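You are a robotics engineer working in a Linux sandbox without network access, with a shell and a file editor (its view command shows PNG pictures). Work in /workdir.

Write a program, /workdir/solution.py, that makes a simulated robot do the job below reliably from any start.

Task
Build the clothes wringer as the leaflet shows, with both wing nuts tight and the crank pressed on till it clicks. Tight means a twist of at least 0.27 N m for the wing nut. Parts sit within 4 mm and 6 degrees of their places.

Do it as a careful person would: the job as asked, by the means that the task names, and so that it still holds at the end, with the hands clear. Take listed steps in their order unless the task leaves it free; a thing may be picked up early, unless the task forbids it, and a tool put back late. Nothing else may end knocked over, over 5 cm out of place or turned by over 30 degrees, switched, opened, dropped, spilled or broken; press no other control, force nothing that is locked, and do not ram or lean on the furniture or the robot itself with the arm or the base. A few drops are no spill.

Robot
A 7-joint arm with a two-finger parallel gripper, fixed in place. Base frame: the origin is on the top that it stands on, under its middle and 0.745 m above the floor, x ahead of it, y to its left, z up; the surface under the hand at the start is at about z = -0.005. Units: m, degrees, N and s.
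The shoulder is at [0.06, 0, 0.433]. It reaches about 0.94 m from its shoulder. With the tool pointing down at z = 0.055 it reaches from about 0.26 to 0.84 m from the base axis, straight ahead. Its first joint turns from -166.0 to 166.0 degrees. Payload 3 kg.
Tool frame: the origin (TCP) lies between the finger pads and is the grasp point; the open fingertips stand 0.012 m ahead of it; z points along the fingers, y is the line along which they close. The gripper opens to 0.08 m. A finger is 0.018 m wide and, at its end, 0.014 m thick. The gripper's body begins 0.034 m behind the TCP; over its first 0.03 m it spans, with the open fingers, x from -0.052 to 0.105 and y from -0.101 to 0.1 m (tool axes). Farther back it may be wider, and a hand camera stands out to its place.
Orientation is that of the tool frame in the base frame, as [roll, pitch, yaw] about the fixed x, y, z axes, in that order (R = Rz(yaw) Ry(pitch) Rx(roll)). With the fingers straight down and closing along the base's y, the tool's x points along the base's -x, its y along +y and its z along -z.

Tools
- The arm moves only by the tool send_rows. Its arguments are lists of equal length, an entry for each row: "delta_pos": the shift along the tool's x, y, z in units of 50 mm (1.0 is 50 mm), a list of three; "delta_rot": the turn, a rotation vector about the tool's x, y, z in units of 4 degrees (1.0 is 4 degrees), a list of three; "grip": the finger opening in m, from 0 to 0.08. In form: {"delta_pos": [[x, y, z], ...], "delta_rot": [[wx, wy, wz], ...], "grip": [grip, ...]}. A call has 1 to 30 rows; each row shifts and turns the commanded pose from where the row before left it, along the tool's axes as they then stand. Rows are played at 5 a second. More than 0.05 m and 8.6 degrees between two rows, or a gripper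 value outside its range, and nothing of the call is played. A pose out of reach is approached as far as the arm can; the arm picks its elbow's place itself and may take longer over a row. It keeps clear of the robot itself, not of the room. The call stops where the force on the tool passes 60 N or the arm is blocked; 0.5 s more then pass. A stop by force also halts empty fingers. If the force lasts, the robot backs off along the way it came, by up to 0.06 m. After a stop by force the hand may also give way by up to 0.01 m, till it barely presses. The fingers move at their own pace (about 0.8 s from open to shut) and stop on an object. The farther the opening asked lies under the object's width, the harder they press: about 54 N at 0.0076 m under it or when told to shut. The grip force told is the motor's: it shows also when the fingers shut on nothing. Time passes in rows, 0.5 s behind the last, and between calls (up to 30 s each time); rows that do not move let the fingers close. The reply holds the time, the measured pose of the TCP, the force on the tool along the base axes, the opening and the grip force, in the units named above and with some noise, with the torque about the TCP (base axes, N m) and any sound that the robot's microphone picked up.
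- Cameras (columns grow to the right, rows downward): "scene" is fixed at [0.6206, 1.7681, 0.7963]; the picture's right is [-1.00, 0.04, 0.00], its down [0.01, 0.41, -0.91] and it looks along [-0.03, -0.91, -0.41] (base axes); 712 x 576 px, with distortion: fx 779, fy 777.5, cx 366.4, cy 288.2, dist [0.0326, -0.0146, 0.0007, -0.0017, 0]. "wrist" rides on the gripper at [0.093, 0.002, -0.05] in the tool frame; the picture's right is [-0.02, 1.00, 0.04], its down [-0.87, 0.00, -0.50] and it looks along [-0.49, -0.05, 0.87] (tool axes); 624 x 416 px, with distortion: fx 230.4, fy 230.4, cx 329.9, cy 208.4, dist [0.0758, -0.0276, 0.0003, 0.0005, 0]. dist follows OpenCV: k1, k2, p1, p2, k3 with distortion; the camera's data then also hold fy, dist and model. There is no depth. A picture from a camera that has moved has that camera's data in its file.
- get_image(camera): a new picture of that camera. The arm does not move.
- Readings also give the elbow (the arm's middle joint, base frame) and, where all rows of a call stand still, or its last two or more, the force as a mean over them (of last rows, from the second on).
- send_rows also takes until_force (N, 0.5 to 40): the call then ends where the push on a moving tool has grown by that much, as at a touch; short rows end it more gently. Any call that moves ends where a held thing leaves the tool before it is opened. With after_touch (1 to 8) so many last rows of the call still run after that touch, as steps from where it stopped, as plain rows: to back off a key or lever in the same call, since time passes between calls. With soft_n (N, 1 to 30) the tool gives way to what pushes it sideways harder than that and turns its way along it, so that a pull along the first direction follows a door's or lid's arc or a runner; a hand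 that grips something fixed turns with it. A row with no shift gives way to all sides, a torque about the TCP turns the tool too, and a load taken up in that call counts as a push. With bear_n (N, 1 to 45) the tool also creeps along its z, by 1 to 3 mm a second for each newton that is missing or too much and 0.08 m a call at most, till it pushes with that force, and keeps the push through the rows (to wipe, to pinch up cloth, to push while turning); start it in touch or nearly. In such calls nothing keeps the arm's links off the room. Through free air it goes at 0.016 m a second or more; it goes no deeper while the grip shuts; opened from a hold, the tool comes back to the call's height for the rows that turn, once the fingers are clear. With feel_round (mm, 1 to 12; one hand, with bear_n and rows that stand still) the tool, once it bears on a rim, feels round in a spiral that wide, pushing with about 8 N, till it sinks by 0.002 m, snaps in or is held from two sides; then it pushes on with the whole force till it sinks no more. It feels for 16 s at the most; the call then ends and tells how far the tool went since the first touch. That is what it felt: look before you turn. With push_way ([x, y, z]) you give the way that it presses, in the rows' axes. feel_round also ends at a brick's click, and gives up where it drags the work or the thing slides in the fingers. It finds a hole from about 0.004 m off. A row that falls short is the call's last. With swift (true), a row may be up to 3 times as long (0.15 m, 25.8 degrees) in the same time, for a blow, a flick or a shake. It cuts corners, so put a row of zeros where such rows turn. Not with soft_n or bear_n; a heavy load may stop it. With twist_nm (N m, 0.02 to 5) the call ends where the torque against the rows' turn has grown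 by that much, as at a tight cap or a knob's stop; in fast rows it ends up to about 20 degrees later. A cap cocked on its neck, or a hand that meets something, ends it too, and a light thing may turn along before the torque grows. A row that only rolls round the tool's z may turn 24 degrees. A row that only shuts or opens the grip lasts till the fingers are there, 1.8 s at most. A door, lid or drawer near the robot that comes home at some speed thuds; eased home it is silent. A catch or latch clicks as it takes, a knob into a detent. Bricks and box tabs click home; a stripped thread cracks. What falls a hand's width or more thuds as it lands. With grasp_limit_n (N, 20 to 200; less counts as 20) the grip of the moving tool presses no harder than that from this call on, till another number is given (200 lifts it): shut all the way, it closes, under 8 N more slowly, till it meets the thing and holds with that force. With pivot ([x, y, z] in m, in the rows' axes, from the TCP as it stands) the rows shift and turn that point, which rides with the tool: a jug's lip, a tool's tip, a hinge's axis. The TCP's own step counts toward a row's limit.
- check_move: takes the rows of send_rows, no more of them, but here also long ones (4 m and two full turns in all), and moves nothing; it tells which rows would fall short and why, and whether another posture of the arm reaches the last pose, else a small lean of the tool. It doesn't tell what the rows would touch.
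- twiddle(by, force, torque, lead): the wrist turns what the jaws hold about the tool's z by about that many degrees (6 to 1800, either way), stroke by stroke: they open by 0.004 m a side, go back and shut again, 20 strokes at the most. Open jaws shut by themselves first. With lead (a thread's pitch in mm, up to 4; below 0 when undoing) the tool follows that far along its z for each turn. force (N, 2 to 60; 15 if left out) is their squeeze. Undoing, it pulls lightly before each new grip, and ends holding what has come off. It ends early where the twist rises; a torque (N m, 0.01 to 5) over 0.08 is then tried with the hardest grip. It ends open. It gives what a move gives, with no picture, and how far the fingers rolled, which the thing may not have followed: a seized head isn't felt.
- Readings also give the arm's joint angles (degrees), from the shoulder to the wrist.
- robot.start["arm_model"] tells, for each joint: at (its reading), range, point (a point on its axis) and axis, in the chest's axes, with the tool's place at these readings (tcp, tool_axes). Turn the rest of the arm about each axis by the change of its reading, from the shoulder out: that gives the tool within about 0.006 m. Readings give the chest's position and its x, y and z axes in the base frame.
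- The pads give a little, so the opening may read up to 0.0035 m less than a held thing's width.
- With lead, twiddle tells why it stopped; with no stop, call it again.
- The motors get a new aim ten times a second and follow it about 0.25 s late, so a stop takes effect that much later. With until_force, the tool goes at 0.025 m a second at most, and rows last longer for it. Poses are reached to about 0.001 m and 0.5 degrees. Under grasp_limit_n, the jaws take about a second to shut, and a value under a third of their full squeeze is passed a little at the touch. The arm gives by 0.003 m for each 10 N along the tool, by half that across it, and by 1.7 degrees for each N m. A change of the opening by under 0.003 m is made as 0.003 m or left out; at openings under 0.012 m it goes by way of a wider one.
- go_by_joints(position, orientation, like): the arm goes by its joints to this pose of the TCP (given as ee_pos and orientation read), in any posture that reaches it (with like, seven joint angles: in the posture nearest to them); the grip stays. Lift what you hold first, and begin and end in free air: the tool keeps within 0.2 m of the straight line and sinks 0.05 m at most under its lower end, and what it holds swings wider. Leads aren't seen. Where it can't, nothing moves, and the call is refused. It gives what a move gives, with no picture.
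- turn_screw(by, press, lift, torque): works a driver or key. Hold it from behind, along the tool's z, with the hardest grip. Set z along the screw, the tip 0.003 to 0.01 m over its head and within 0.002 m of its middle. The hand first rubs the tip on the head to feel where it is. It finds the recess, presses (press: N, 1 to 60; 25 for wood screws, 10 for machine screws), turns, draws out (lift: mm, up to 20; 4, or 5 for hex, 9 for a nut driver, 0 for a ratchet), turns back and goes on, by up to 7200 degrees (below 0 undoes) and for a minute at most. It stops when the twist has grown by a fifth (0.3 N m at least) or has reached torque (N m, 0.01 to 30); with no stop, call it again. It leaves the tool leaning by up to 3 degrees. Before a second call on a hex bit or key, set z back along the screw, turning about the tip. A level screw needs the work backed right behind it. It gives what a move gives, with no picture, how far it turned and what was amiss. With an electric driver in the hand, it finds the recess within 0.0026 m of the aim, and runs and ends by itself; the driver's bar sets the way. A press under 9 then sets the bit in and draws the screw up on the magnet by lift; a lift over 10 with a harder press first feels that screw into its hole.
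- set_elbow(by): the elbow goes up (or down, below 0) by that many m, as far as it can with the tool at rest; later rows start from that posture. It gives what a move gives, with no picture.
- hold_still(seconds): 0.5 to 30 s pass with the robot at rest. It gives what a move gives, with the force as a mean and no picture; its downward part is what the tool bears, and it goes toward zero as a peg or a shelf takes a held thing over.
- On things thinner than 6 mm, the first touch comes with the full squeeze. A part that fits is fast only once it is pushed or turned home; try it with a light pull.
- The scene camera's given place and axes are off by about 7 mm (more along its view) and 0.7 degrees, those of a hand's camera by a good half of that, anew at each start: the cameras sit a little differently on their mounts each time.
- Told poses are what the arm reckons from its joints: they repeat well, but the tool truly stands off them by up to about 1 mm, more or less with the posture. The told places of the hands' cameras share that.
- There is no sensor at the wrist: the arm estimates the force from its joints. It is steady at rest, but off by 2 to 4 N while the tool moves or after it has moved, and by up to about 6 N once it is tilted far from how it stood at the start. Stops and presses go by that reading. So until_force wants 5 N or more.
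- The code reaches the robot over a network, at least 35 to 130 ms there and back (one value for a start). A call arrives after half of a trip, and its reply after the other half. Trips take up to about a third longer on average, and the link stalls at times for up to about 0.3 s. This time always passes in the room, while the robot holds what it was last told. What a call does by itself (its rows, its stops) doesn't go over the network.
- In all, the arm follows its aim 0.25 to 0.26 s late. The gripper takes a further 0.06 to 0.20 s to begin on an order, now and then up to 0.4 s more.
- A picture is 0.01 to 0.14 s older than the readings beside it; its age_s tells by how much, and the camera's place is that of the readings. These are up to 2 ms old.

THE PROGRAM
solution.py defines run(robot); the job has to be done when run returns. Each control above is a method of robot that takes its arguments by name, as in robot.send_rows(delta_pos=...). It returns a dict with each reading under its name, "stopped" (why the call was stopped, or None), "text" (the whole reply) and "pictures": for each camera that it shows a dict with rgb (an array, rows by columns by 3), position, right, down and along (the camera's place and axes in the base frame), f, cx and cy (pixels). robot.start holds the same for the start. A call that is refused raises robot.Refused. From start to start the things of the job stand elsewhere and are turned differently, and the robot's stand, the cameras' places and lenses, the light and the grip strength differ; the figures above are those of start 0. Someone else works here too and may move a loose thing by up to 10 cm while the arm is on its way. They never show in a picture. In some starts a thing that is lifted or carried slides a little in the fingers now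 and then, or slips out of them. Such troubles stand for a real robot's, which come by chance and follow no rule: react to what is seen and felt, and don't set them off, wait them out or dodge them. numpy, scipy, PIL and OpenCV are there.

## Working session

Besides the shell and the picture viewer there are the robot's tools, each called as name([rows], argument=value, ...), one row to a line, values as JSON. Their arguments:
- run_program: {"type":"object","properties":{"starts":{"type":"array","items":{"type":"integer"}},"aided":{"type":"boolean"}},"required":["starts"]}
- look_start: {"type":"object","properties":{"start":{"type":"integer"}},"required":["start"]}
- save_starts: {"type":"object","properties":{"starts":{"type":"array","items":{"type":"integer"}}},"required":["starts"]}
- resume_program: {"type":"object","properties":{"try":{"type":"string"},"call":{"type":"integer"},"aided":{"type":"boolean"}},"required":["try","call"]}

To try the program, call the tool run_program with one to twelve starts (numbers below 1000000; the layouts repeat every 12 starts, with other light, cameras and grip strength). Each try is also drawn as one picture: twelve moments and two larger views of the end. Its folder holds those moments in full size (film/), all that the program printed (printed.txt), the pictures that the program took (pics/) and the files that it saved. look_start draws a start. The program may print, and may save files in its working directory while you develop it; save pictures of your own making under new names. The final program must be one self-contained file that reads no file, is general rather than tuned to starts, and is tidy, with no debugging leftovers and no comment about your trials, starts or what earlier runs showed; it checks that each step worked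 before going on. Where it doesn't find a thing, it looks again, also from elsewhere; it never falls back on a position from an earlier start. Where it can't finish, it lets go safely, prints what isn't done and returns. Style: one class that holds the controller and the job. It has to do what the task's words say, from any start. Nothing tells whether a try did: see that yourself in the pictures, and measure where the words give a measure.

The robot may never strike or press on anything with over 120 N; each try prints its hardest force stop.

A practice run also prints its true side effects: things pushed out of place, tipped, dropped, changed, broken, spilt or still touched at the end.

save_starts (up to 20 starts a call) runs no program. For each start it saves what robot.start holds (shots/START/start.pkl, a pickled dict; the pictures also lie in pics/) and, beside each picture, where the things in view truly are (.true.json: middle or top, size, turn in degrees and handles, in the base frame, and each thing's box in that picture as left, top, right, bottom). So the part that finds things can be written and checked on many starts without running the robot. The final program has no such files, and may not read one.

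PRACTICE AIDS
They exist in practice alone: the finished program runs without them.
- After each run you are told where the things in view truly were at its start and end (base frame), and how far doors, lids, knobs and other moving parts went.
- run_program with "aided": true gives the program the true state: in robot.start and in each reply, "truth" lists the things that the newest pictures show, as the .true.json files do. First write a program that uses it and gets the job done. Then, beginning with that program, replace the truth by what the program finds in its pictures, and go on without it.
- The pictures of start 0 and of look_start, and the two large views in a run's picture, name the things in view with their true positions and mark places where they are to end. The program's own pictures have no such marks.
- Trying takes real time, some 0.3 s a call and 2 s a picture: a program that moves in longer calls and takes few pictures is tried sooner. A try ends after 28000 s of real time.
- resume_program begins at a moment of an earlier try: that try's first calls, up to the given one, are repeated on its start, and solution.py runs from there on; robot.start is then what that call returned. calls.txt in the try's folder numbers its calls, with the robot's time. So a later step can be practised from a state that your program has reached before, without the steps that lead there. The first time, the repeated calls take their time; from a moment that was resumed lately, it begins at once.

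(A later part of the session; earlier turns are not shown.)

View /workdir/v/scene0.png

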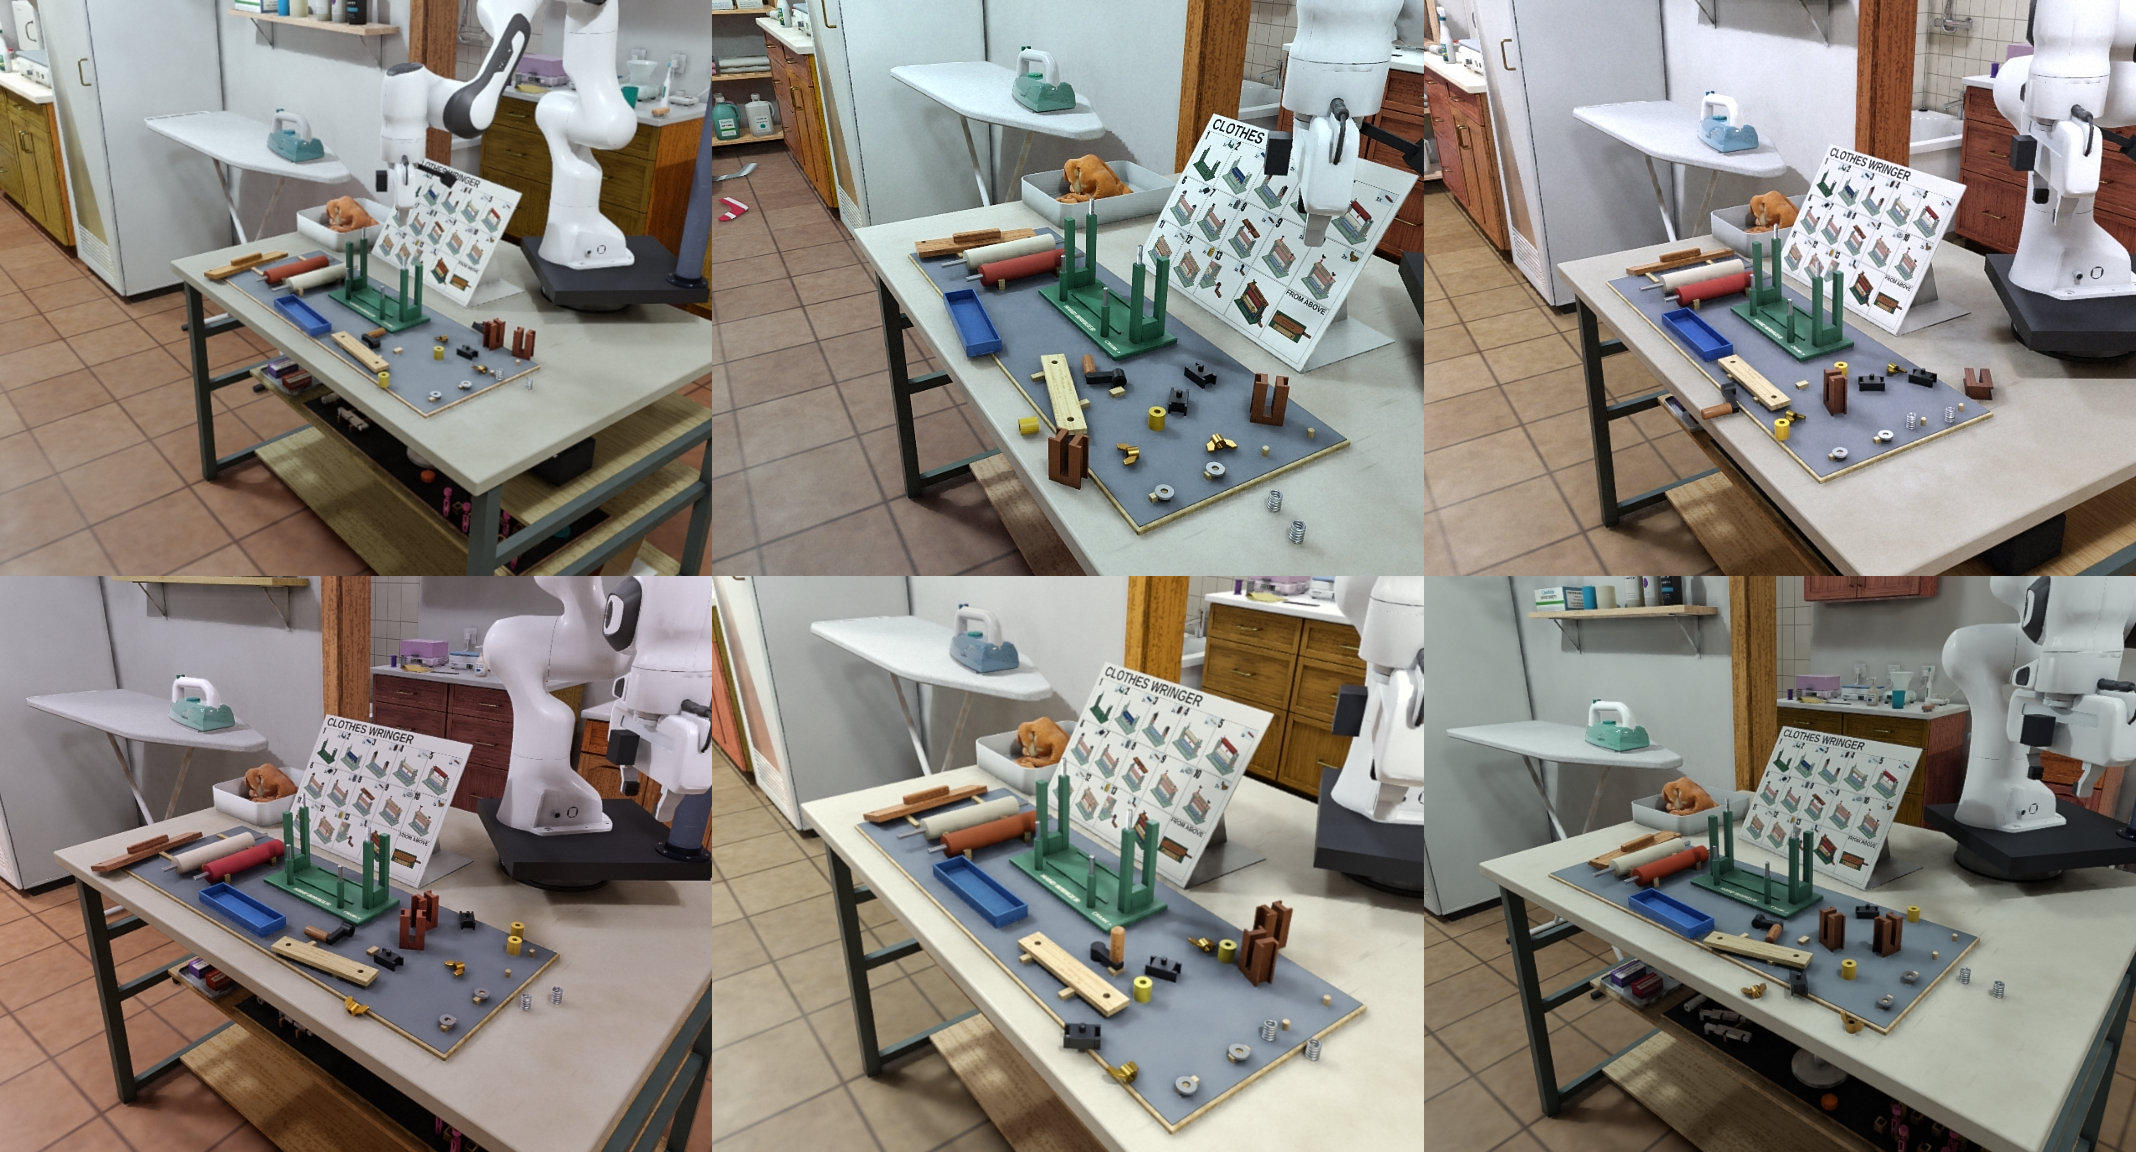

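View /workdir/v/wrist0.png

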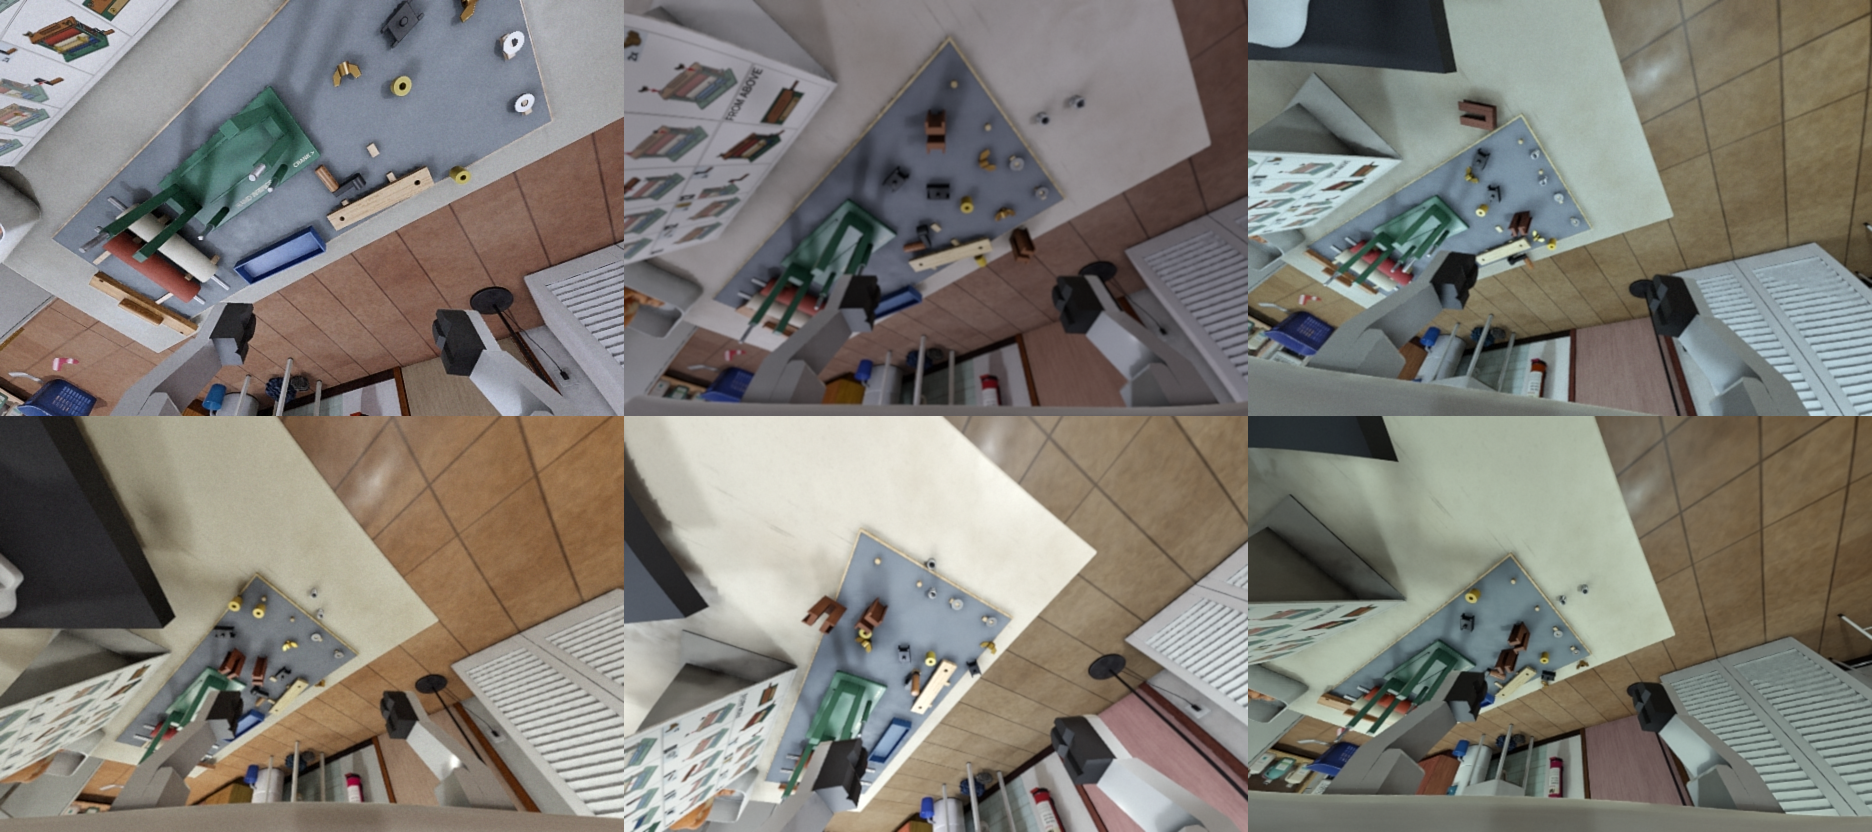

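View /workdir/v/scene1.png

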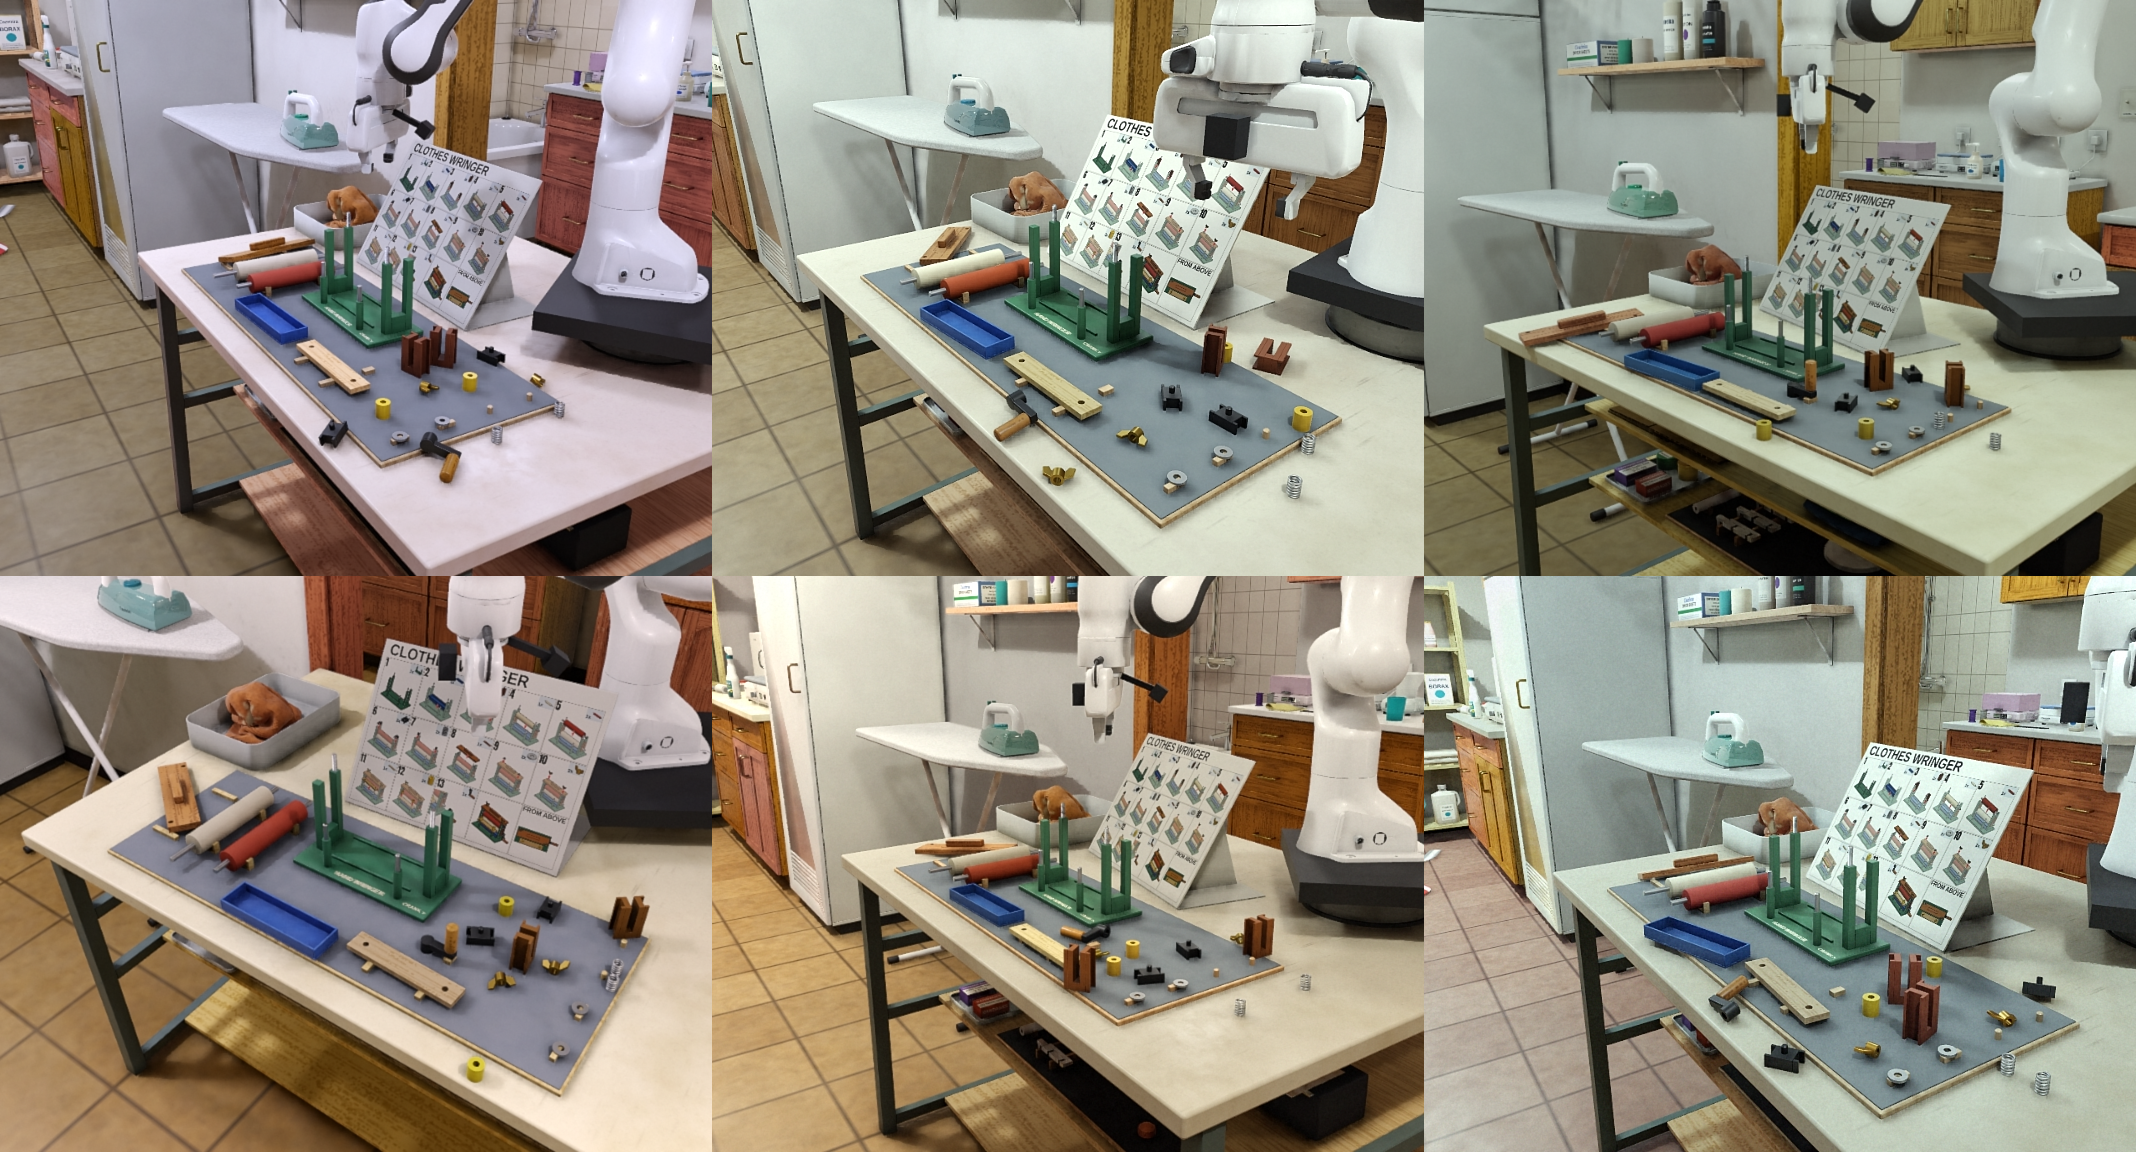

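View /workdir/v/wrist1.png

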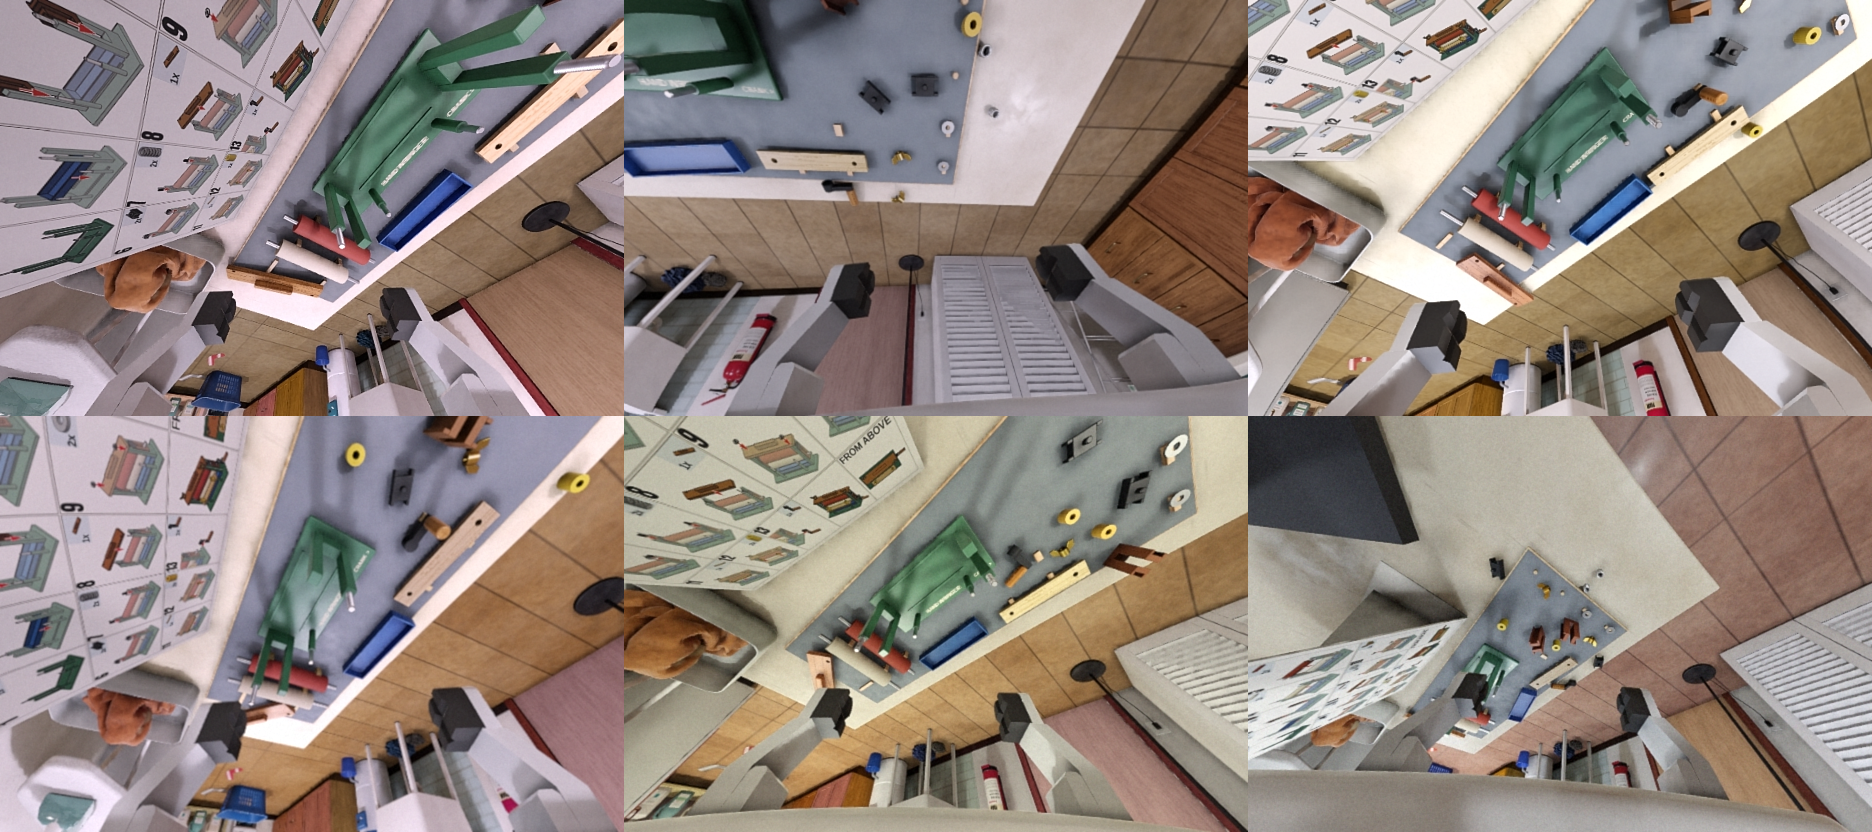

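```bash
cd /workdir; python3 -c "
import json,pickle,collections
import numpy as np
T=collections.defaultdict(list)
for i in range(12):
    d=json.load(open(f'shots/{i}/pics/000_scene.true.json'))
    for x in d['things']: T[x['name']].append((i,x))
    d2=json.load(open(f'shots/{i}/pics/000_wrist.true.json'))
    ex=set(x['name'] for x in d2['things'])-set(x['name'] for x in d['things'])
    if ex or set(d.keys())-{'time_s','things'}: print(i,ex,d.keys())
for k,v in T.items():
    print(k)
    for i,x in v: print('  ',i,*x['centre'],'|',*x['size'],'|',x['yaw'],x['tilt'],*x['foot_top_z'], {a:b for a,b in x.items() if a not in ('name','centre','size','yaw','tilt','foot_top_z','box')} or '')
"
```

```text
drip pan
   0 0.707 0.144 0.015 | 0.183 0.054 0.021 | 120.0 0 0.004 0.026 
   1 0.791 0.096 0.017 | 0.178 0.052 0.02 | 123.0 0 0.007 0.027 
   2 0.697 0.041 0.012 | 0.185 0.054 0.021 | -57.0 0 0.001 0.022 
   3 0.624 0.22 0.011 | 0.185 0.054 0.021 | -44.0 0 0.0 0.022 
   4 0.624 0.358 0.011 | 0.191 0.056 0.022 | -34.0 0 0.0 0.022 
   5 0.746 0.127 0.016 | 0.18 0.053 0.021 | -56.0 0 0.006 0.026 
   6 0.614 0.277 0.019 | 0.188 0.055 0.022 | -30.0 0 0.008 0.03 
   7 0.501 -0.464 0.017 | 0.177 0.052 0.02 | -94.0 0 0.007 0.028 
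   8 0.71 0.178 0.014 | 0.18 0.052 0.021 | 134.0 0 0.003 0.024 
   9 0.636 0.405 0.02 | 0.187 0.055 0.021 | -33.0 0 0.009 0.031 
   10 0.685 0.152 0.014 | 0.181 0.053 0.021 | -45.0 0 0.003 0.024 
   11 0.691 0.351 0.017 | 0.181 0.053 0.021 | -18.0 0 0.007 0.027 
drive roller
   0 0.678 -0.04 0.027 | 0.038 0.038 0.256 | -55.0 90 0.006 0.049 
   1 0.809 -0.142 0.029 | 0.037 0.037 0.248 | -49.0 90 0.008 0.05 
   2 0.723 -0.204 0.024 | 0.039 0.039 0.259 | -57.0 90 0.002 0.046 
   3 0.71 -0.005 0.024 | 0.039 0.039 0.259 | 137.0 90 0.003 0.044 
   4 0.744 0.156 0.024 | 0.04 0.04 0.266 | -35.0 90 0.001 0.046 
   5 0.788 -0.121 0.028 | 0.038 0.038 0.252 | -52.0 90 0.006 0.049 
   6 0.741 0.07 0.032 | 0.039 0.039 0.262 | -33.0 90 0.009 0.054 
   7 0.365 -0.639 0.029 | 0.037 0.037 0.247 | 81.0 90 0.01 0.049 
   8 0.755 -0.067 0.026 | 0.037 0.037 0.251 | 130.0 90 0.006 0.045 
   9 0.759 0.176 0.033 | 0.039 0.039 0.261 | -33.0 90 0.011 0.055 
   10 0.748 -0.071 0.026 | 0.038 0.038 0.253 | -47.0 90 0.004 0.047 
   11 0.796 0.12 0.029 | 0.038 0.038 0.253 | -35.0 90 0.008 0.05 
top roller
   0 0.73 -0.097 0.027 | 0.038 0.038 0.237 | -55.0 90 0.006 0.049 
   1 0.753 -0.093 0.029 | 0.037 0.037 0.229 | -49.0 90 0.008 0.05 
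   2 0.673 -0.144 0.024 | 0.039 0.039 0.239 | -57.0 90 0.002 0.046 
   3 0.647 0.04 0.024 | 0.039 0.039 0.239 | 137.0 90 0.003 0.044 
   4 0.673 0.193 0.024 | 0.04 0.04 0.246 | -35.0 90 0.001 0.046 
   5 0.734 -0.067 0.028 | 0.038 0.038 0.233 | 128.0 90 0.008 0.048 
   6 0.671 0.105 0.032 | 0.039 0.039 0.242 | -33.0 90 0.01 0.054 
   7 0.368 -0.564 0.029 | 0.037 0.037 0.229 | 81.0 90 0.01 0.049 
   8 0.699 -0.015 0.026 | 0.037 0.037 0.232 | 130.0 90 0.006 0.045 
   9 0.686 0.211 0.033 | 0.039 0.039 0.242 | 147.0 90 0.012 0.053 
   10 0.69 -0.021 0.026 | 0.038 0.038 0.234 | -47.0 90 0.004 0.047 
   11 0.728 0.155 0.029 | 0.038 0.038 0.234 | -35.0 90 0.008 0.05 
top bar
   0 0.868 -0.185 0.017 | 0.241 0.055 0.029 | 44.0 10 -0.005 0.039 
   1 0.884 -0.198 0.028 | 0.233 0.054 0.028 | -148.0 0 0.014 0.042 
   2 0.782 -0.349 0.012 | 0.243 0.056 0.029 | 33.0 14 -0.009 0.033 
   3 0.868 -0.046 0.015 | 0.243 0.056 0.029 | -125.0 15 -0.009 0.039 
   4 0.866 0.081 0.017 | 0.25 0.058 0.03 | 63.0 15 -0.01 0.044 
   5 0.805 -0.209 0.027 | 0.237 0.054 0.028 | 47.0 0 0.013 0.041 
   6 0.821 -0.039 0.029 | 0.246 0.057 0.029 | -105.0 14 -0.001 0.059 
   7 0.279 -0.807 0.018 | 0.233 0.054 0.028 | 40.0 3 -0.002 0.039 
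   8 0.901 -0.091 0.022 | 0.236 0.054 0.028 | 25.0 5 -0.003 0.048 
   9 0.877 0.068 0.024 | 0.245 0.056 0.029 | -69.0 4 0.0 0.048 
   10 0.834 -0.202 0.019 | 0.238 0.055 0.028 | 167.0 5 -0.006 0.045 
   11 0.887 0.004 0.022 | 0.237 0.055 0.028 | -134.0 15 -0.003 0.046 
feed shelf
   0 0.58 0.323 0.016 | 0.176 0.034 0.009 | -60.0 0 0.012 0.021 
   1 0.609 0.25 0.019 | 0.17 0.033 0.008 | -68.0 0 0.014 0.023 
   2 0.583 0.218 0.013 | 0.178 0.035 0.009 | -57.0 0 0.009 0.017 
   3 0.469 0.383 0.013 | 0.177 0.035 0.009 | -32.0 0 0.008 0.017 
   4 0.424 0.504 0.013 | 0.183 0.036 0.009 | 148.0 0 0.008 0.017 
   5 0.618 0.288 0.017 | 0.173 0.034 0.008 | 144.0 0 0.013 0.022 
   6 0.421 0.393 0.021 | 0.18 0.035 0.009 | -32.0 0 0.016 0.025 
   7 0.526 -0.255 0.019 | 0.17 0.033 0.008 | -98.0 0 0.015 0.023 
   8 0.587 0.323 0.015 | 0.172 0.034 0.008 | 129.0 0 0.011 0.019 
   9 0.446 0.498 0.022 | 0.179 0.035 0.009 | -36.0 0 0.017 0.026 
   10 0.54 0.324 0.015 | 0.174 0.034 0.008 | -47.0 0 0.011 0.019 
   11 0.504 0.447 0.019 | 0.173 0.034 0.008 | -40.0 0 0.014 0.023 
bearing fork
   0 0.291 0.291 0.035 | 0.024 0.04 0.061 | -57.0 0 0.004 0.065 
   0 0.237 0.334 0.035 | 0.024 0.04 0.061 | -123.0 0 0.004 0.065 
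   1 0.351 0.233 0.036 | 0.023 0.039 0.059 | -90.0 0 0.007 0.066 
   1 0.57 0.385 0.027 | 0.023 0.039 0.059 | 77.0 0 -0.002 0.057 
   2 0.453 0.283 0.032 | 0.024 0.041 0.061 | 17.0 0 0.001 0.062 
   2 0.22 0.207 0.003 | 0.024 0.041 0.061 | 84.0 90 -0.009 0.016 
   3 0.328 0.325 0.031 | 0.024 0.041 0.061 | 83.0 0 0.0 0.062 
   3 0.303 0.265 0.031 | 0.024 0.041 0.061 | -58.0 0 0.0 0.062 
   4 0.19 0.342 0.032 | 0.025 0.042 0.063 | -45.0 0 0.0 0.063 
   4 0.201 0.417 0.032 | 0.025 0.042 0.063 | 38.0 0 0.0 0.063 
   5 0.496 0.283 0.035 | 0.023 0.039 0.06 | 16.0 0 0.006 0.065 
   5 0.417 0.319 0.035 | 0.023 0.039 0.06 | -66.0 0 0.006 0.065 
   6 0.272 0.286 0.039 | 0.024 0.041 0.062 | 98.0 0 0.008 0.07 
   6 0.3 0.332 0.039 | 0.024 0.041 0.062 | 71.0 0 0.008 0.07 
   7 0.244 -0.093 0.01 | 0.023 0.039 0.059 | -73.0 90 -0.002 0.021 
   7 0.33 -0.135 0.037 | 0.023 0.039 0.059 | 111.0 0 0.007 0.066 
   8 0.284 0.328 0.033 | 0.023 0.039 0.06 | -8.0 0 0.003 0.063 
   8 0.383 0.259 0.033 | 0.023 0.039 0.06 | 106.0 0 0.003 0.063 
   9 0.279 0.471 0.04 | 0.024 0.041 0.062 | 154.0 0 0.009 0.071 
   9 0.121 0.403 0.04 | 0.024 0.041 0.062 | -83.0 0 0.009 0.071 
   10 0.465 0.44 0.033 | 0.024 0.04 0.06 | 76.0 0 0.003 0.063 
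   10 0.211 0.285 0.033 | 0.024 0.04 0.06 | -50.0 0 0.003 0.063 
   11 0.322 0.477 0.037 | 0.024 0.04 0.06 | 162.0 0 0.007 0.067 
   11 0.358 0.402 0.037 | 0.024 0.04 0.06 | -73.0 0 0.007 0.067 
pressure block
   0 0.3 0.207 0.011 | 0.024 0.04 0.025 | 29.0 26 -0.005 0.028 
   0 0.353 0.33 0.017 | 0.024 0.04 0.025 | 44.0 0 0.004 0.029 
   1 0.437 0.164 0.019 | 0.023 0.039 0.024 | 44.0 0 0.007 0.031 
   1 0.46 0.231 0.019 | 0.023 0.039 0.024 | 0.0 0 0.007 0.031 
   2 0.392 0.217 0.014 | 0.024 0.041 0.025 | 90.0 0 0.001 0.026 
   2 0.308 0.199 0.014 | 0.024 0.041 0.025 | 63.0 0 0.001 0.026 
   3 0.227 0.255 0.013 | 0.024 0.041 0.025 | 176.0 0 0.0 0.026 
   3 0.368 0.376 0.013 | 0.024 0.041 0.025 | 48.0 0 0.0 0.026 
   4 0.314 0.453 0.013 | 0.025 0.042 0.026 | 85.0 0 0.0 0.026 
   4 0.374 0.608 0.013 | 0.025 0.042 0.026 | -74.0 0 0.0 0.026 
   5 0.405 0.2 0.018 | 0.023 0.039 0.024 | 76.0 0 0.006 0.03 
   5 0.576 0.386 0.018 | 0.023 0.039 0.024 | 170.0 0 0.006 0.03 
   6 0.331 0.556 0.016 | 0.024 0.041 0.025 | -180.0 13 -0.001 0.034 
   6 0.204 0.238 0.021 | 0.024 0.041 0.025 | -110.0 0 0.008 0.034 
   7 0.438 -0.126 0.019 | 0.023 0.039 0.024 | 131.0 0 0.007 0.031 
   7 0.43 -0.051 0.019 | 0.023 0.039 0.024 | -6.0 0 0.007 0.031 
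   8 0.322 0.22 0.015 | 0.023 0.039 0.024 | -176.0 0 0.003 0.028 
   8 0.444 0.339 0.015 | 0.023 0.039 0.024 | 156.0 0 0.003 0.028 
   9 0.335 0.427 0.022 | 0.024 0.041 0.025 | -93.0 0 0.009 0.035 
   9 0.227 0.365 0.022 | 0.024 0.041 0.025 | -29.0 0 0.009 0.035 
   10 0.37 0.404 0.015 | 0.024 0.04 0.025 | -70.0 0 0.003 0.028 
   10 0.317 0.301 0.015 | 0.024 0.04 0.025 | -151.0 0 0.003 0.028 
   11 0.201 0.309 0.013 | 0.024 0.04 0.025 | -88.0 25 -0.003 0.029 
   11 0.45 0.576 0.01 | 0.024 0.04 0.025 | -88.0 0 -0.003 0.022 
coil spring
   0 0.249 0.446 0.005 | 0.015 0.015 0.021 | 77.0 0 -0.005 0.016 
   0 0.303 0.425 0.015 | 0.015 0.015 0.021 | -110.0 0 0.004 0.026 
   1 0.346 0.379 0.008 | 0.015 0.015 0.02 | 106.0 0 -0.002 0.018 
   1 0.326 0.418 0.008 | 0.015 0.015 0.02 | 64.0 0 -0.002 0.018 
   2 0.342 0.333 0.012 | 0.015 0.015 0.021 | -67.0 0 0.001 0.022 
   2 0.283 0.316 0.012 | 0.015 0.015 0.021 | -168.0 0 0.001 0.022 
   3 0.179 0.47 0.001 | 0.015 0.015 0.021 | -172.0 0 -0.009 0.012 
   3 0.131 0.454 0.001 | 0.015 0.015 0.021 | 1.0 0 -0.009 0.012 
   4 0.126 0.531 0.001 | 0.016 0.016 0.022 | 87.0 0 -0.01 0.012 
   4 0.174 0.527 0.011 | 0.016 0.016 0.022 | -114.0 0 0.0 0.022 
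   5 0.305 0.45 0.007 | 0.015 0.015 0.021 | 22.0 0 -0.004 0.017 
   5 0.333 0.408 0.007 | 0.015 0.015 0.021 | -94.0 0 -0.004 0.017 
   6 0.127 0.451 0.009 | 0.015 0.015 0.022 | 1.0 0 -0.001 0.02 
   6 0.067 0.343 0.009 | 0.015 0.015 0.022 | 157.0 0 -0.001 0.02 
   7 0.399 0.035 0.008 | 0.015 0.015 0.02 | -90.0 0 -0.002 0.018 
   7 0.479 0.057 0.008 | 0.015 0.015 0.02 | -19.0 0 -0.002 0.018 
   8 0.327 0.418 0.014 | 0.015 0.015 0.021 | -29.0 0 0.003 0.024 
   8 0.266 0.469 0.004 | 0.015 0.015 0.021 | 166.0 0 -0.006 0.015 
   9 0.151 0.484 0.02 | 0.015 0.015 0.021 | 63.0 0 0.009 0.031 
   9 0.163 0.513 0.02 | 0.015 0.015 0.021 | -41.0 0 0.009 0.031 
   10 0.148 0.377 0.004 | 0.015 0.015 0.021 | 17.0 0 -0.006 0.014 
   10 0.243 0.468 0.004 | 0.015 0.015 0.021 | -148.0 0 -0.006 0.014 
   11 0.223 0.502 0.008 | 0.015 0.015 0.021 | 11.0 0 -0.003 0.018 
   11 0.187 0.523 0.008 | 0.015 0.015 0.021 | -81.0 0 -0.003 0.018 
cloth guide
   0 0.535 0.442 0.016 | 0.021 0.021 0.023 | 93.0 0 0.004 0.027 
   0 0.415 0.338 0.016 | 0.021 0.021 0.023 | 105.0 0 0.004 0.027 
   1 0.483 0.279 0.018 | 0.02 0.02 0.022 | 167.0 0 0.007 0.029 
   1 0.636 0.316 0.007 | 0.02 0.02 0.022 | 118.0 90 -0.006 0.02 
   2 0.44 0.184 0.013 | 0.021 0.021 0.023 | -38.0 0 0.001 0.024 
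   2 0.532 0.359 0.013 | 0.021 0.021 0.023 | -2.0 0 0.001 0.024 
   3 0.151 0.297 0.012 | 0.021 0.021 0.023 | -6.0 0 0.0 0.024 
   3 0.166 0.341 0.012 | 0.021 0.021 0.023 | 123.0 0 0.0 0.024 
   4 0.328 0.509 0.012 | 0.022 0.022 0.024 | 125.0 0 0.0 0.024 
   4 0.241 0.392 0.012 | 0.022 0.022 0.024 | 71.0 0 0.0 0.024 
   5 0.498 0.374 0.017 | 0.021 0.021 0.023 | 35.0 0 0.006 0.028 
   5 0.332 0.23 0.017 | 0.021 0.021 0.023 | 146.0 0 0.006 0.028 
   6 0.205 0.344 0.02 | 0.022 0.022 0.023 | 125.0 0 0.008 0.032 
   6 0.29 0.478 0.02 | 0.022 0.022 0.023 | 31.0 0 0.008 0.032 
   7 0.295 -0.139 0.018 | 0.02 0.02 0.022 | 64.0 0 0.007 0.029 
   7 0.373 0.013 0.018 | 0.02 0.02 0.022 | -91.0 0 0.007 0.029 
   8 0.567 0.42 0.005 | 0.021 0.021 0.022 | 69.0 0 -0.006 0.016 
   8 0.432 0.444 0.015 | 0.021 0.021 0.022 | -35.0 0 0.003 0.026 
   9 0.355 0.654 0.011 | 0.021 0.021 0.023 | 150.0 0 0.0 0.023 
   9 0.293 0.365 0.021 | 0.021 0.021 0.023 | -175.0 0 0.009 0.033 
   10 0.423 0.387 0.014 | 0.021 0.021 0.023 | 53.0 0 0.003 0.026 
   10 0.402 0.321 0.014 | 0.021 0.021 0.023 | 97.0 0 0.003 0.026 
   11 0.337 0.313 0.018 | 0.021 0.021 0.023 | 137.0 0 0.007 0.029 
   11 0.388 0.449 0.018 | 0.021 0.021 0.023 | 70.0 0 0.007 0.029 
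steel washer
   0 0.375 0.459 0.014 | 0.021 0.021 0.003 | -73.0 0 0.012 0.015 
   0 0.439 0.496 0.014 | 0.021 0.021 0.003 | -51.0 0 0.012 0.015 
   1 0.41 0.352 0.016 | 0.02 0.02 0.003 | 131.0 0 0.014 0.017 
   1 0.461 0.401 0.016 | 0.02 0.02 0.003 | -35.0 0 0.014 0.017 
   2 0.383 0.368 0.01 | 0.021 0.021 0.003 | -39.0 0 0.009 0.012 
   2 0.45 0.412 0.01 | 0.021 0.021 0.003 | 147.0 0 0.009 0.012 
   3 0.24 0.461 0.01 | 0.021 0.021 0.003 | -51.0 0 0.008 0.011 
   3 0.296 0.52 0.01 | 0.021 0.021 0.003 | -59.0 0 0.008 0.011 
   4 0.203 0.573 0.01 | 0.022 0.022 0.003 | 146.0 0 0.008 0.011 
   4 0.249 0.642 0.01 | 0.022 0.022 0.003 | 143.0 0 0.008 0.011 
   5 0.418 0.404 0.015 | 0.021 0.021 0.003 | 113.0 0 0.013 0.016 
   5 0.474 0.453 0.015 | 0.021 0.021 0.003 | -47.0 0 0.013 0.016 
   6 0.203 0.466 0.018 | 0.022 0.022 0.003 | -11.0 0 0.016 0.019 
   6 0.241 0.529 0.018 | 0.022 0.022 0.003 | 147.0 0 0.016 0.019 
   7 0.491 -0.02 0.016 | 0.02 0.02 0.003 | -113.0 0 0.015 0.017 
   7 0.562 -0.031 0.016 | 0.02 0.02 0.003 | 75.0 0 0.015 0.017 
   8 0.364 0.445 0.012 | 0.021 0.021 0.003 | 130.0 0 0.011 0.014 
   8 0.417 0.493 0.012 | 0.021 0.021 0.003 | -40.0 0 0.011 0.014 
   9 0.214 0.558 0.019 | 0.021 0.021 0.003 | -37.0 0 0.017 0.02 
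   9 0.248 0.624 0.019 | 0.021 0.021 0.003 | 169.0 0 0.017 0.02 
   10 0.324 0.424 0.012 | 0.021 0.021 0.003 | -56.0 0 0.011 0.014 
   10 0.38 0.473 0.012 | 0.021 0.021 0.003 | 153.0 0 0.011 0.014 
   11 0.285 0.513 0.016 | 0.021 0.021 0.003 | 156.0 0 0.014 0.017 
   11 0.324 0.578 0.016 | 0.021 0.021 0.003 | 151.0 0 0.014 0.017 
wringer crank
   0 0.538 0.262 0.014 | 0.056 0.02 0.065 | -54.0 90 0.003 0.025 
   1 0.566 0.184 0.016 | 0.054 0.019 0.063 | 18.0 90 0.005 0.027 
   2 0.633 0.268 0.006 | 0.056 0.02 0.066 | 116.0 90 -0.012 0.023 
   3 0.464 0.293 0.01 | 0.056 0.02 0.066 | 54.0 90 -0.001 0.021 
   4 0.388 0.459 0.034 | 0.058 0.021 0.068 | 145.0 0 0.0 0.068 
   5 0.595 0.225 0.015 | 0.055 0.02 0.064 | 151.0 90 0.004 0.026 
   6 0.18 0.546 0.013 | 0.057 0.021 0.066 | -172.0 90 -0.005 0.031 
   7 0.605 -0.246 0.012 | 0.054 0.019 0.063 | 83.0 99 -0.004 0.028 
   8 0.506 0.298 0.035 | 0.055 0.02 0.064 | 130.0 0 0.003 0.067 
   9 0.398 0.459 0.042 | 0.057 0.02 0.066 | 147.0 0 0.009 0.076 
   10 0.487 0.253 0.012 | 0.055 0.02 0.064 | 60.0 90 0.001 0.023 
   11 0.556 0.485 0.014 | 0.055 0.02 0.064 | -28.0 74 -0.008 0.035 
```

```bash
cd /workdir; python3 -c "
import json,pickle,collections
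import numpy as np
from scipy.spatial.transform import Rotation as R
np.set_printoptions(precision=3,suppress=True,linewidth=200)
for i in range(12):
    s=pickle.load(open(f'shots/{i}/start.pkl','rb'))
    Rt=R.from_euler('xyz',s['orientation'],degrees=True).as_matrix()
    w=s['pictures']['wrist'];c=s['pictures']['scene']
    print(i,s['ee_pos'],s['orientation'],s['chest position'][2],Rt.T@(w['position']-s['ee_pos']),Rt.T@w['along'],w['f'],w['cx'],w['cy'],w['dist'][:2],'|',c['position'],c['f'])
"
```

```text
0 [0.4936, 0.2636, 0.3036] [-180.0, 0.0, -180.0] 0.4331 [ 0.093  0.001 -0.05 ] [-0.494 -0.048  0.868] 230.4 329.9 208.4 [ 0.076 -0.028] | [0.621 1.768 0.796] 779.0
1 [0.3445, 0.2571, 0.2849] [180.0, 0.0, 179.9] 0.4331 [ 0.091 -0.007 -0.046] [-0.592 -0.004  0.806] 230.2 321.9 205.2 [ 0.045 -0.021] | [0.439 0.976 0.537] 687.5
2 [0.198, 0.3909, 0.3585] [180.0, -0.1, 179.8] 0.4331 [ 0.082 -0.005 -0.046] [-0.56  -0.041  0.828] 211.1 311.5 198.6 [ 0.056 -0.018] | [0.496 1.336 0.639] 794.7
3 [0.0572, 0.4448, 0.2973] [179.9, 0.0, -179.9] 0.4331 [ 0.093 -0.002 -0.051] [-0.571  0.005  0.821] 188.3 309.5 206.3 [ 0.1   -0.014] | [0.411 1.165 0.535] 602.2
4 [0.12, 0.5373, 0.3258] [179.9, 0.1, -179.9] 0.433 [ 0.084 -0.004 -0.048] [-0.533  0.027  0.846] 202.8 319.4 214.4 [ 0.084 -0.024] | [0.203 1.181 0.555] 693.7
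5 [0.233, 0.4035, 0.2919] [-180.0, 0.0, -180.0] 0.4329 [ 0.087 -0.005 -0.05 ] [-0.596  0.03   0.802] 179.0 313.6 210.6 [ 0.067 -0.013] | [0.743 1.037 0.463] 561.6
6 [0.5011, 0.0541, 0.2774] [-180.0, -0.1, 179.9] 0.4331 [ 0.094  0.001 -0.05 ] [-0.52   0.009  0.854] 176.9 312.8 207.7 [ 0.061 -0.01 ] | [-0.107  1.361  0.599] 771.3
7 [0.4655, -0.0441, 0.2966] [180.0, 0.0, 180.0] 0.433 [ 0.082 -0.002 -0.046] [-0.624 -0.024  0.781] 188.0 309.4 199.8 [ 0.075 -0.018] | [1.054 0.278 0.482] 665.7
8 [0.4784, 0.0819, 0.3703] [180.0, 0.0, 179.9] 0.4329 [ 0.088 -0.003 -0.052] [-0.572 -0.019  0.82 ] 244.9 306.5 204.1 [ 0.029 -0.02 ] | [0.608 1.462 0.438] 810.7
9 [0.36, 0.3223, 0.3276] [180.0, 0.0, 179.9] 0.4331 [ 0.094  0.003 -0.051] [-0.608 -0.056  0.792] 229.2 323.7 200.5 [ 0.069 -0.026] | [0.445 1.196 0.762] 726.8
10 [0.4776, 0.0984, 0.3203] [180.0, 0.0, -180.0] 0.433 [ 0.094  0.005 -0.051] [-0.526  0.007  0.851] 185.4 310.0 202.6 [0.038 0.006] | [0.302 1.429 0.495] 779.0
11 [0.1585, 0.4459, 0.3166] [180.0, 0.0, -180.0] 0.433 [ 0.092 -0.003 -0.052] [-0.562  0.017  0.827] 179.8 312.5 202.6 [ 0.053 -0.003] | [0.204 1.174 0.419] 668.9
```

look_start(start=9)

```text
time: 0.0
ee_pos: [0.36, 0.3223, 0.3276]
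orientation: [180.0, 0.0, 179.9]
ft_force: [0.0, 0.0, 0.0]
moment: [0.0, 0.0, 0.0]
opening: 0.08
grip_force: 0.0
joint angles: [45.0, -9.4, 2.0, 146.3, 0.5, 43.1, 46.8]
elbow: [0.079, 0.023, 0.7579]
chest position: [0.0001, -0.0001, 0.4331]
chest axes: [[1.0, -0.0003, 0.0], [0.0003, 1.0, 0.0], [0.0, 0.0, 1.0]]
pictures: runs/002_start9/pics/000_scene.png, runs/002_start9/pics/000_wrist.png
```

View /workdir/runs/002_start9/pics/000_scene.png

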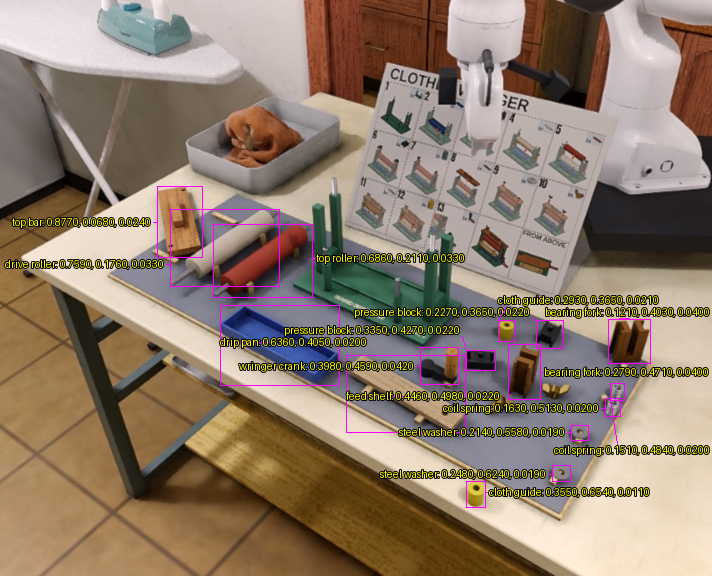

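```bash
cd /workdir; mkdir -p dev; cat > dev/base.py <<'EOF'
import numpy as np, cv2, pickle, time, os, sys
from scipy.spatial.transform import Rotation as Rot
np.set_printoptions(precision=4, suppress=True, linewidth=200)
def unit(v):
    v=np.asarray(v,float); return v/np.linalg.norm(v)
def rv(axis,deg): return Rot.from_rotvec(unit(axis)*np.radians(deg)).as_matrix()
def rz(d): return rv([0,0,1],d)
DOWN=np.diag([-1.,1,-1])
class Cam:
    def __init__(s,p):
        s.p=np.array(p['position'],float)
        M=np.array([p['right'],p['down'],p['along']],float).T
        u,_,vt=np.linalg.svd(M); s.R=u@vt
        s.K=np.array([[p['f'],0,p['cx']],[0,p.get('fy',p['f']),p['cy']],[0,0,1]]); s.d=np.array(p['dist'],float); s.rgb=p.get('rgb')
    def proj(s,X):
        X=(np.asarray(X,float).reshape(-1,3)-s.p)@s.R
        return cv2.projectPoints(X,np.zeros(3),np.zeros(3),s.K,s.d)[0].reshape(-1,2)
    def ray(s,uv):
        n=cv2.undistortPointsIter(np.asarray(uv,float).reshape(-1,1,2),s.K,s.d,None,None,(3,50,1e-9)).reshape(-1,2)
        return np.c_[n,np.ones(len(n))]@s.R.T
    def onz(s,uv,z):
        r=s.ray(uv); return s.p+r*((z-s.p[2])/r[:,2:3])
class Ex:
    def __init__(s,robot):
        s.r=robot; s.upd(robot.start); s.grip=robot.start['opening']; s.shots=[]
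        if 'wrist' in robot.start.get('pictures',{}): w=robot.start['pictures']['wrist']
        else: w=robot.get_image(camera='wrist')['pictures']['wrist']
        c=Cam(w); s.cp=s.R.T@(c.p-s.p); s.cR=s.R.T@c.R
    def upd(s,o):
        s.o=o
        if 'ee_pos' in o:
            s.p=np.array(o['ee_pos']); s.R=Rot.from_euler('xyz',o['orientation'],degrees=True).as_matrix()
        return o
    def move(s,p,R=None,grip=None,step=.04,rstep=8,**kw):
        R=s.R if R is None else R; p=np.array(p,float)
        if grip is not None: s.grip=grip
        w=Rot.from_matrix(s.R.T@R).as_rotvec(); d=p-s.p
        n=int(max(1,np.ceil(np.linalg.norm(d)/step),np.ceil(np.degrees(np.linalg.norm(w))/rstep)))
        Rc=s.R.copy(); dp=[];dr=[]
        for i in range(n):
            dp.append((Rc.T@d/n/.05).tolist()); dr.append((np.degrees(w)/n/4).tolist()); Rc=Rc@Rot.from_rotvec(w/n).as_matrix()
        for i in range(0,n,30):
            o=s.upd(s.r.send_rows(delta_pos=dp[i:i+30],delta_rot=dr[i:i+30],grip=[s.grip]*len(dp[i:i+30]),**kw))
            if o['stopped']: break
        print('move',p,'err',(s.p-p)*1000,round(np.degrees(Rot.from_matrix(s.R.T@R).magnitude()),2),o['stopped'],o['ft_force'],o['joint angles'],o['time'])
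        return o
    def look(s,target,along,up,dist,name,**kw):
        z=unit(along); x=unit(np.cross(z,up)); y=np.cross(z,x)
        R=np.c_[x,y,z]@s.cR.T; p=np.array(target)-z*dist-R@s.cp
        s.move(p,R,**kw); return s.snap(name)
    def snap(s,name,cam='wrist'):
        o=s.upd(s.r.get_image(camera=cam))
        s.shots.append(dict(name=name,cam=cam,pic=o['pictures'][cam],p=s.p,R=s.R,truth=o.get('truth'),opening=o.get('opening'),q=o.get('joint angles')))
        pickle.dump(s.shots,open('shots.pkl','wb')); return o
EOF
python3 -c "
import sys; sys.path.insert(0,'dev')
from base import *
s=pickle.load(open('shots/9/start.pkl','rb'))
c=Cam(s['pictures']['scene']);w=Cam(s['pictures']['wrist'])
a=c.onz([[573,296],[450,263]],0.0);print(a)
print('mat',c.onz([[108,274],[560,515],[647,364],[238,194]],0.009))
print('frame base',c.onz([[293,286],[424,345],[461,302]],0.018))
print('table',c.onz([[22,259],[317,94],[600,570]],0.0))
u=unit(a[0]-a[1]);print(u)
r=c.ray([[616,115]])[0]; t=(a[0]-c.p)@u/(r@u); tr=c.p+t*r;print('top right',tr); print('top left',c.onz([[388,63]],tr[2]))
"
```

```text
[[0.1564 0.267  0.    ]
 [0.3547 0.1879 0.    ]]
mat [[ 0.9294  0.2586  0.009 ]
 [ 0.2427  0.6881  0.009 ]
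 [ 0.0775  0.4282  0.009 ]
 [ 0.7594 -0.0013  0.009 ]]
frame base [[0.6139 0.2862 0.018 ]
 [0.4025 0.414  0.018 ]
 [0.3431 0.3128 0.018 ]]
table [[ 1.0982  0.2131  0.    ]
 [ 0.6561 -0.4817  0.    ]
 [ 0.2058  0.7514  0.    ]]
[-0.9288  0.3705  0.    ]
top right [0.1496 0.2502 0.3118]
top left [[0.4702 0.0852 0.3118]]
```

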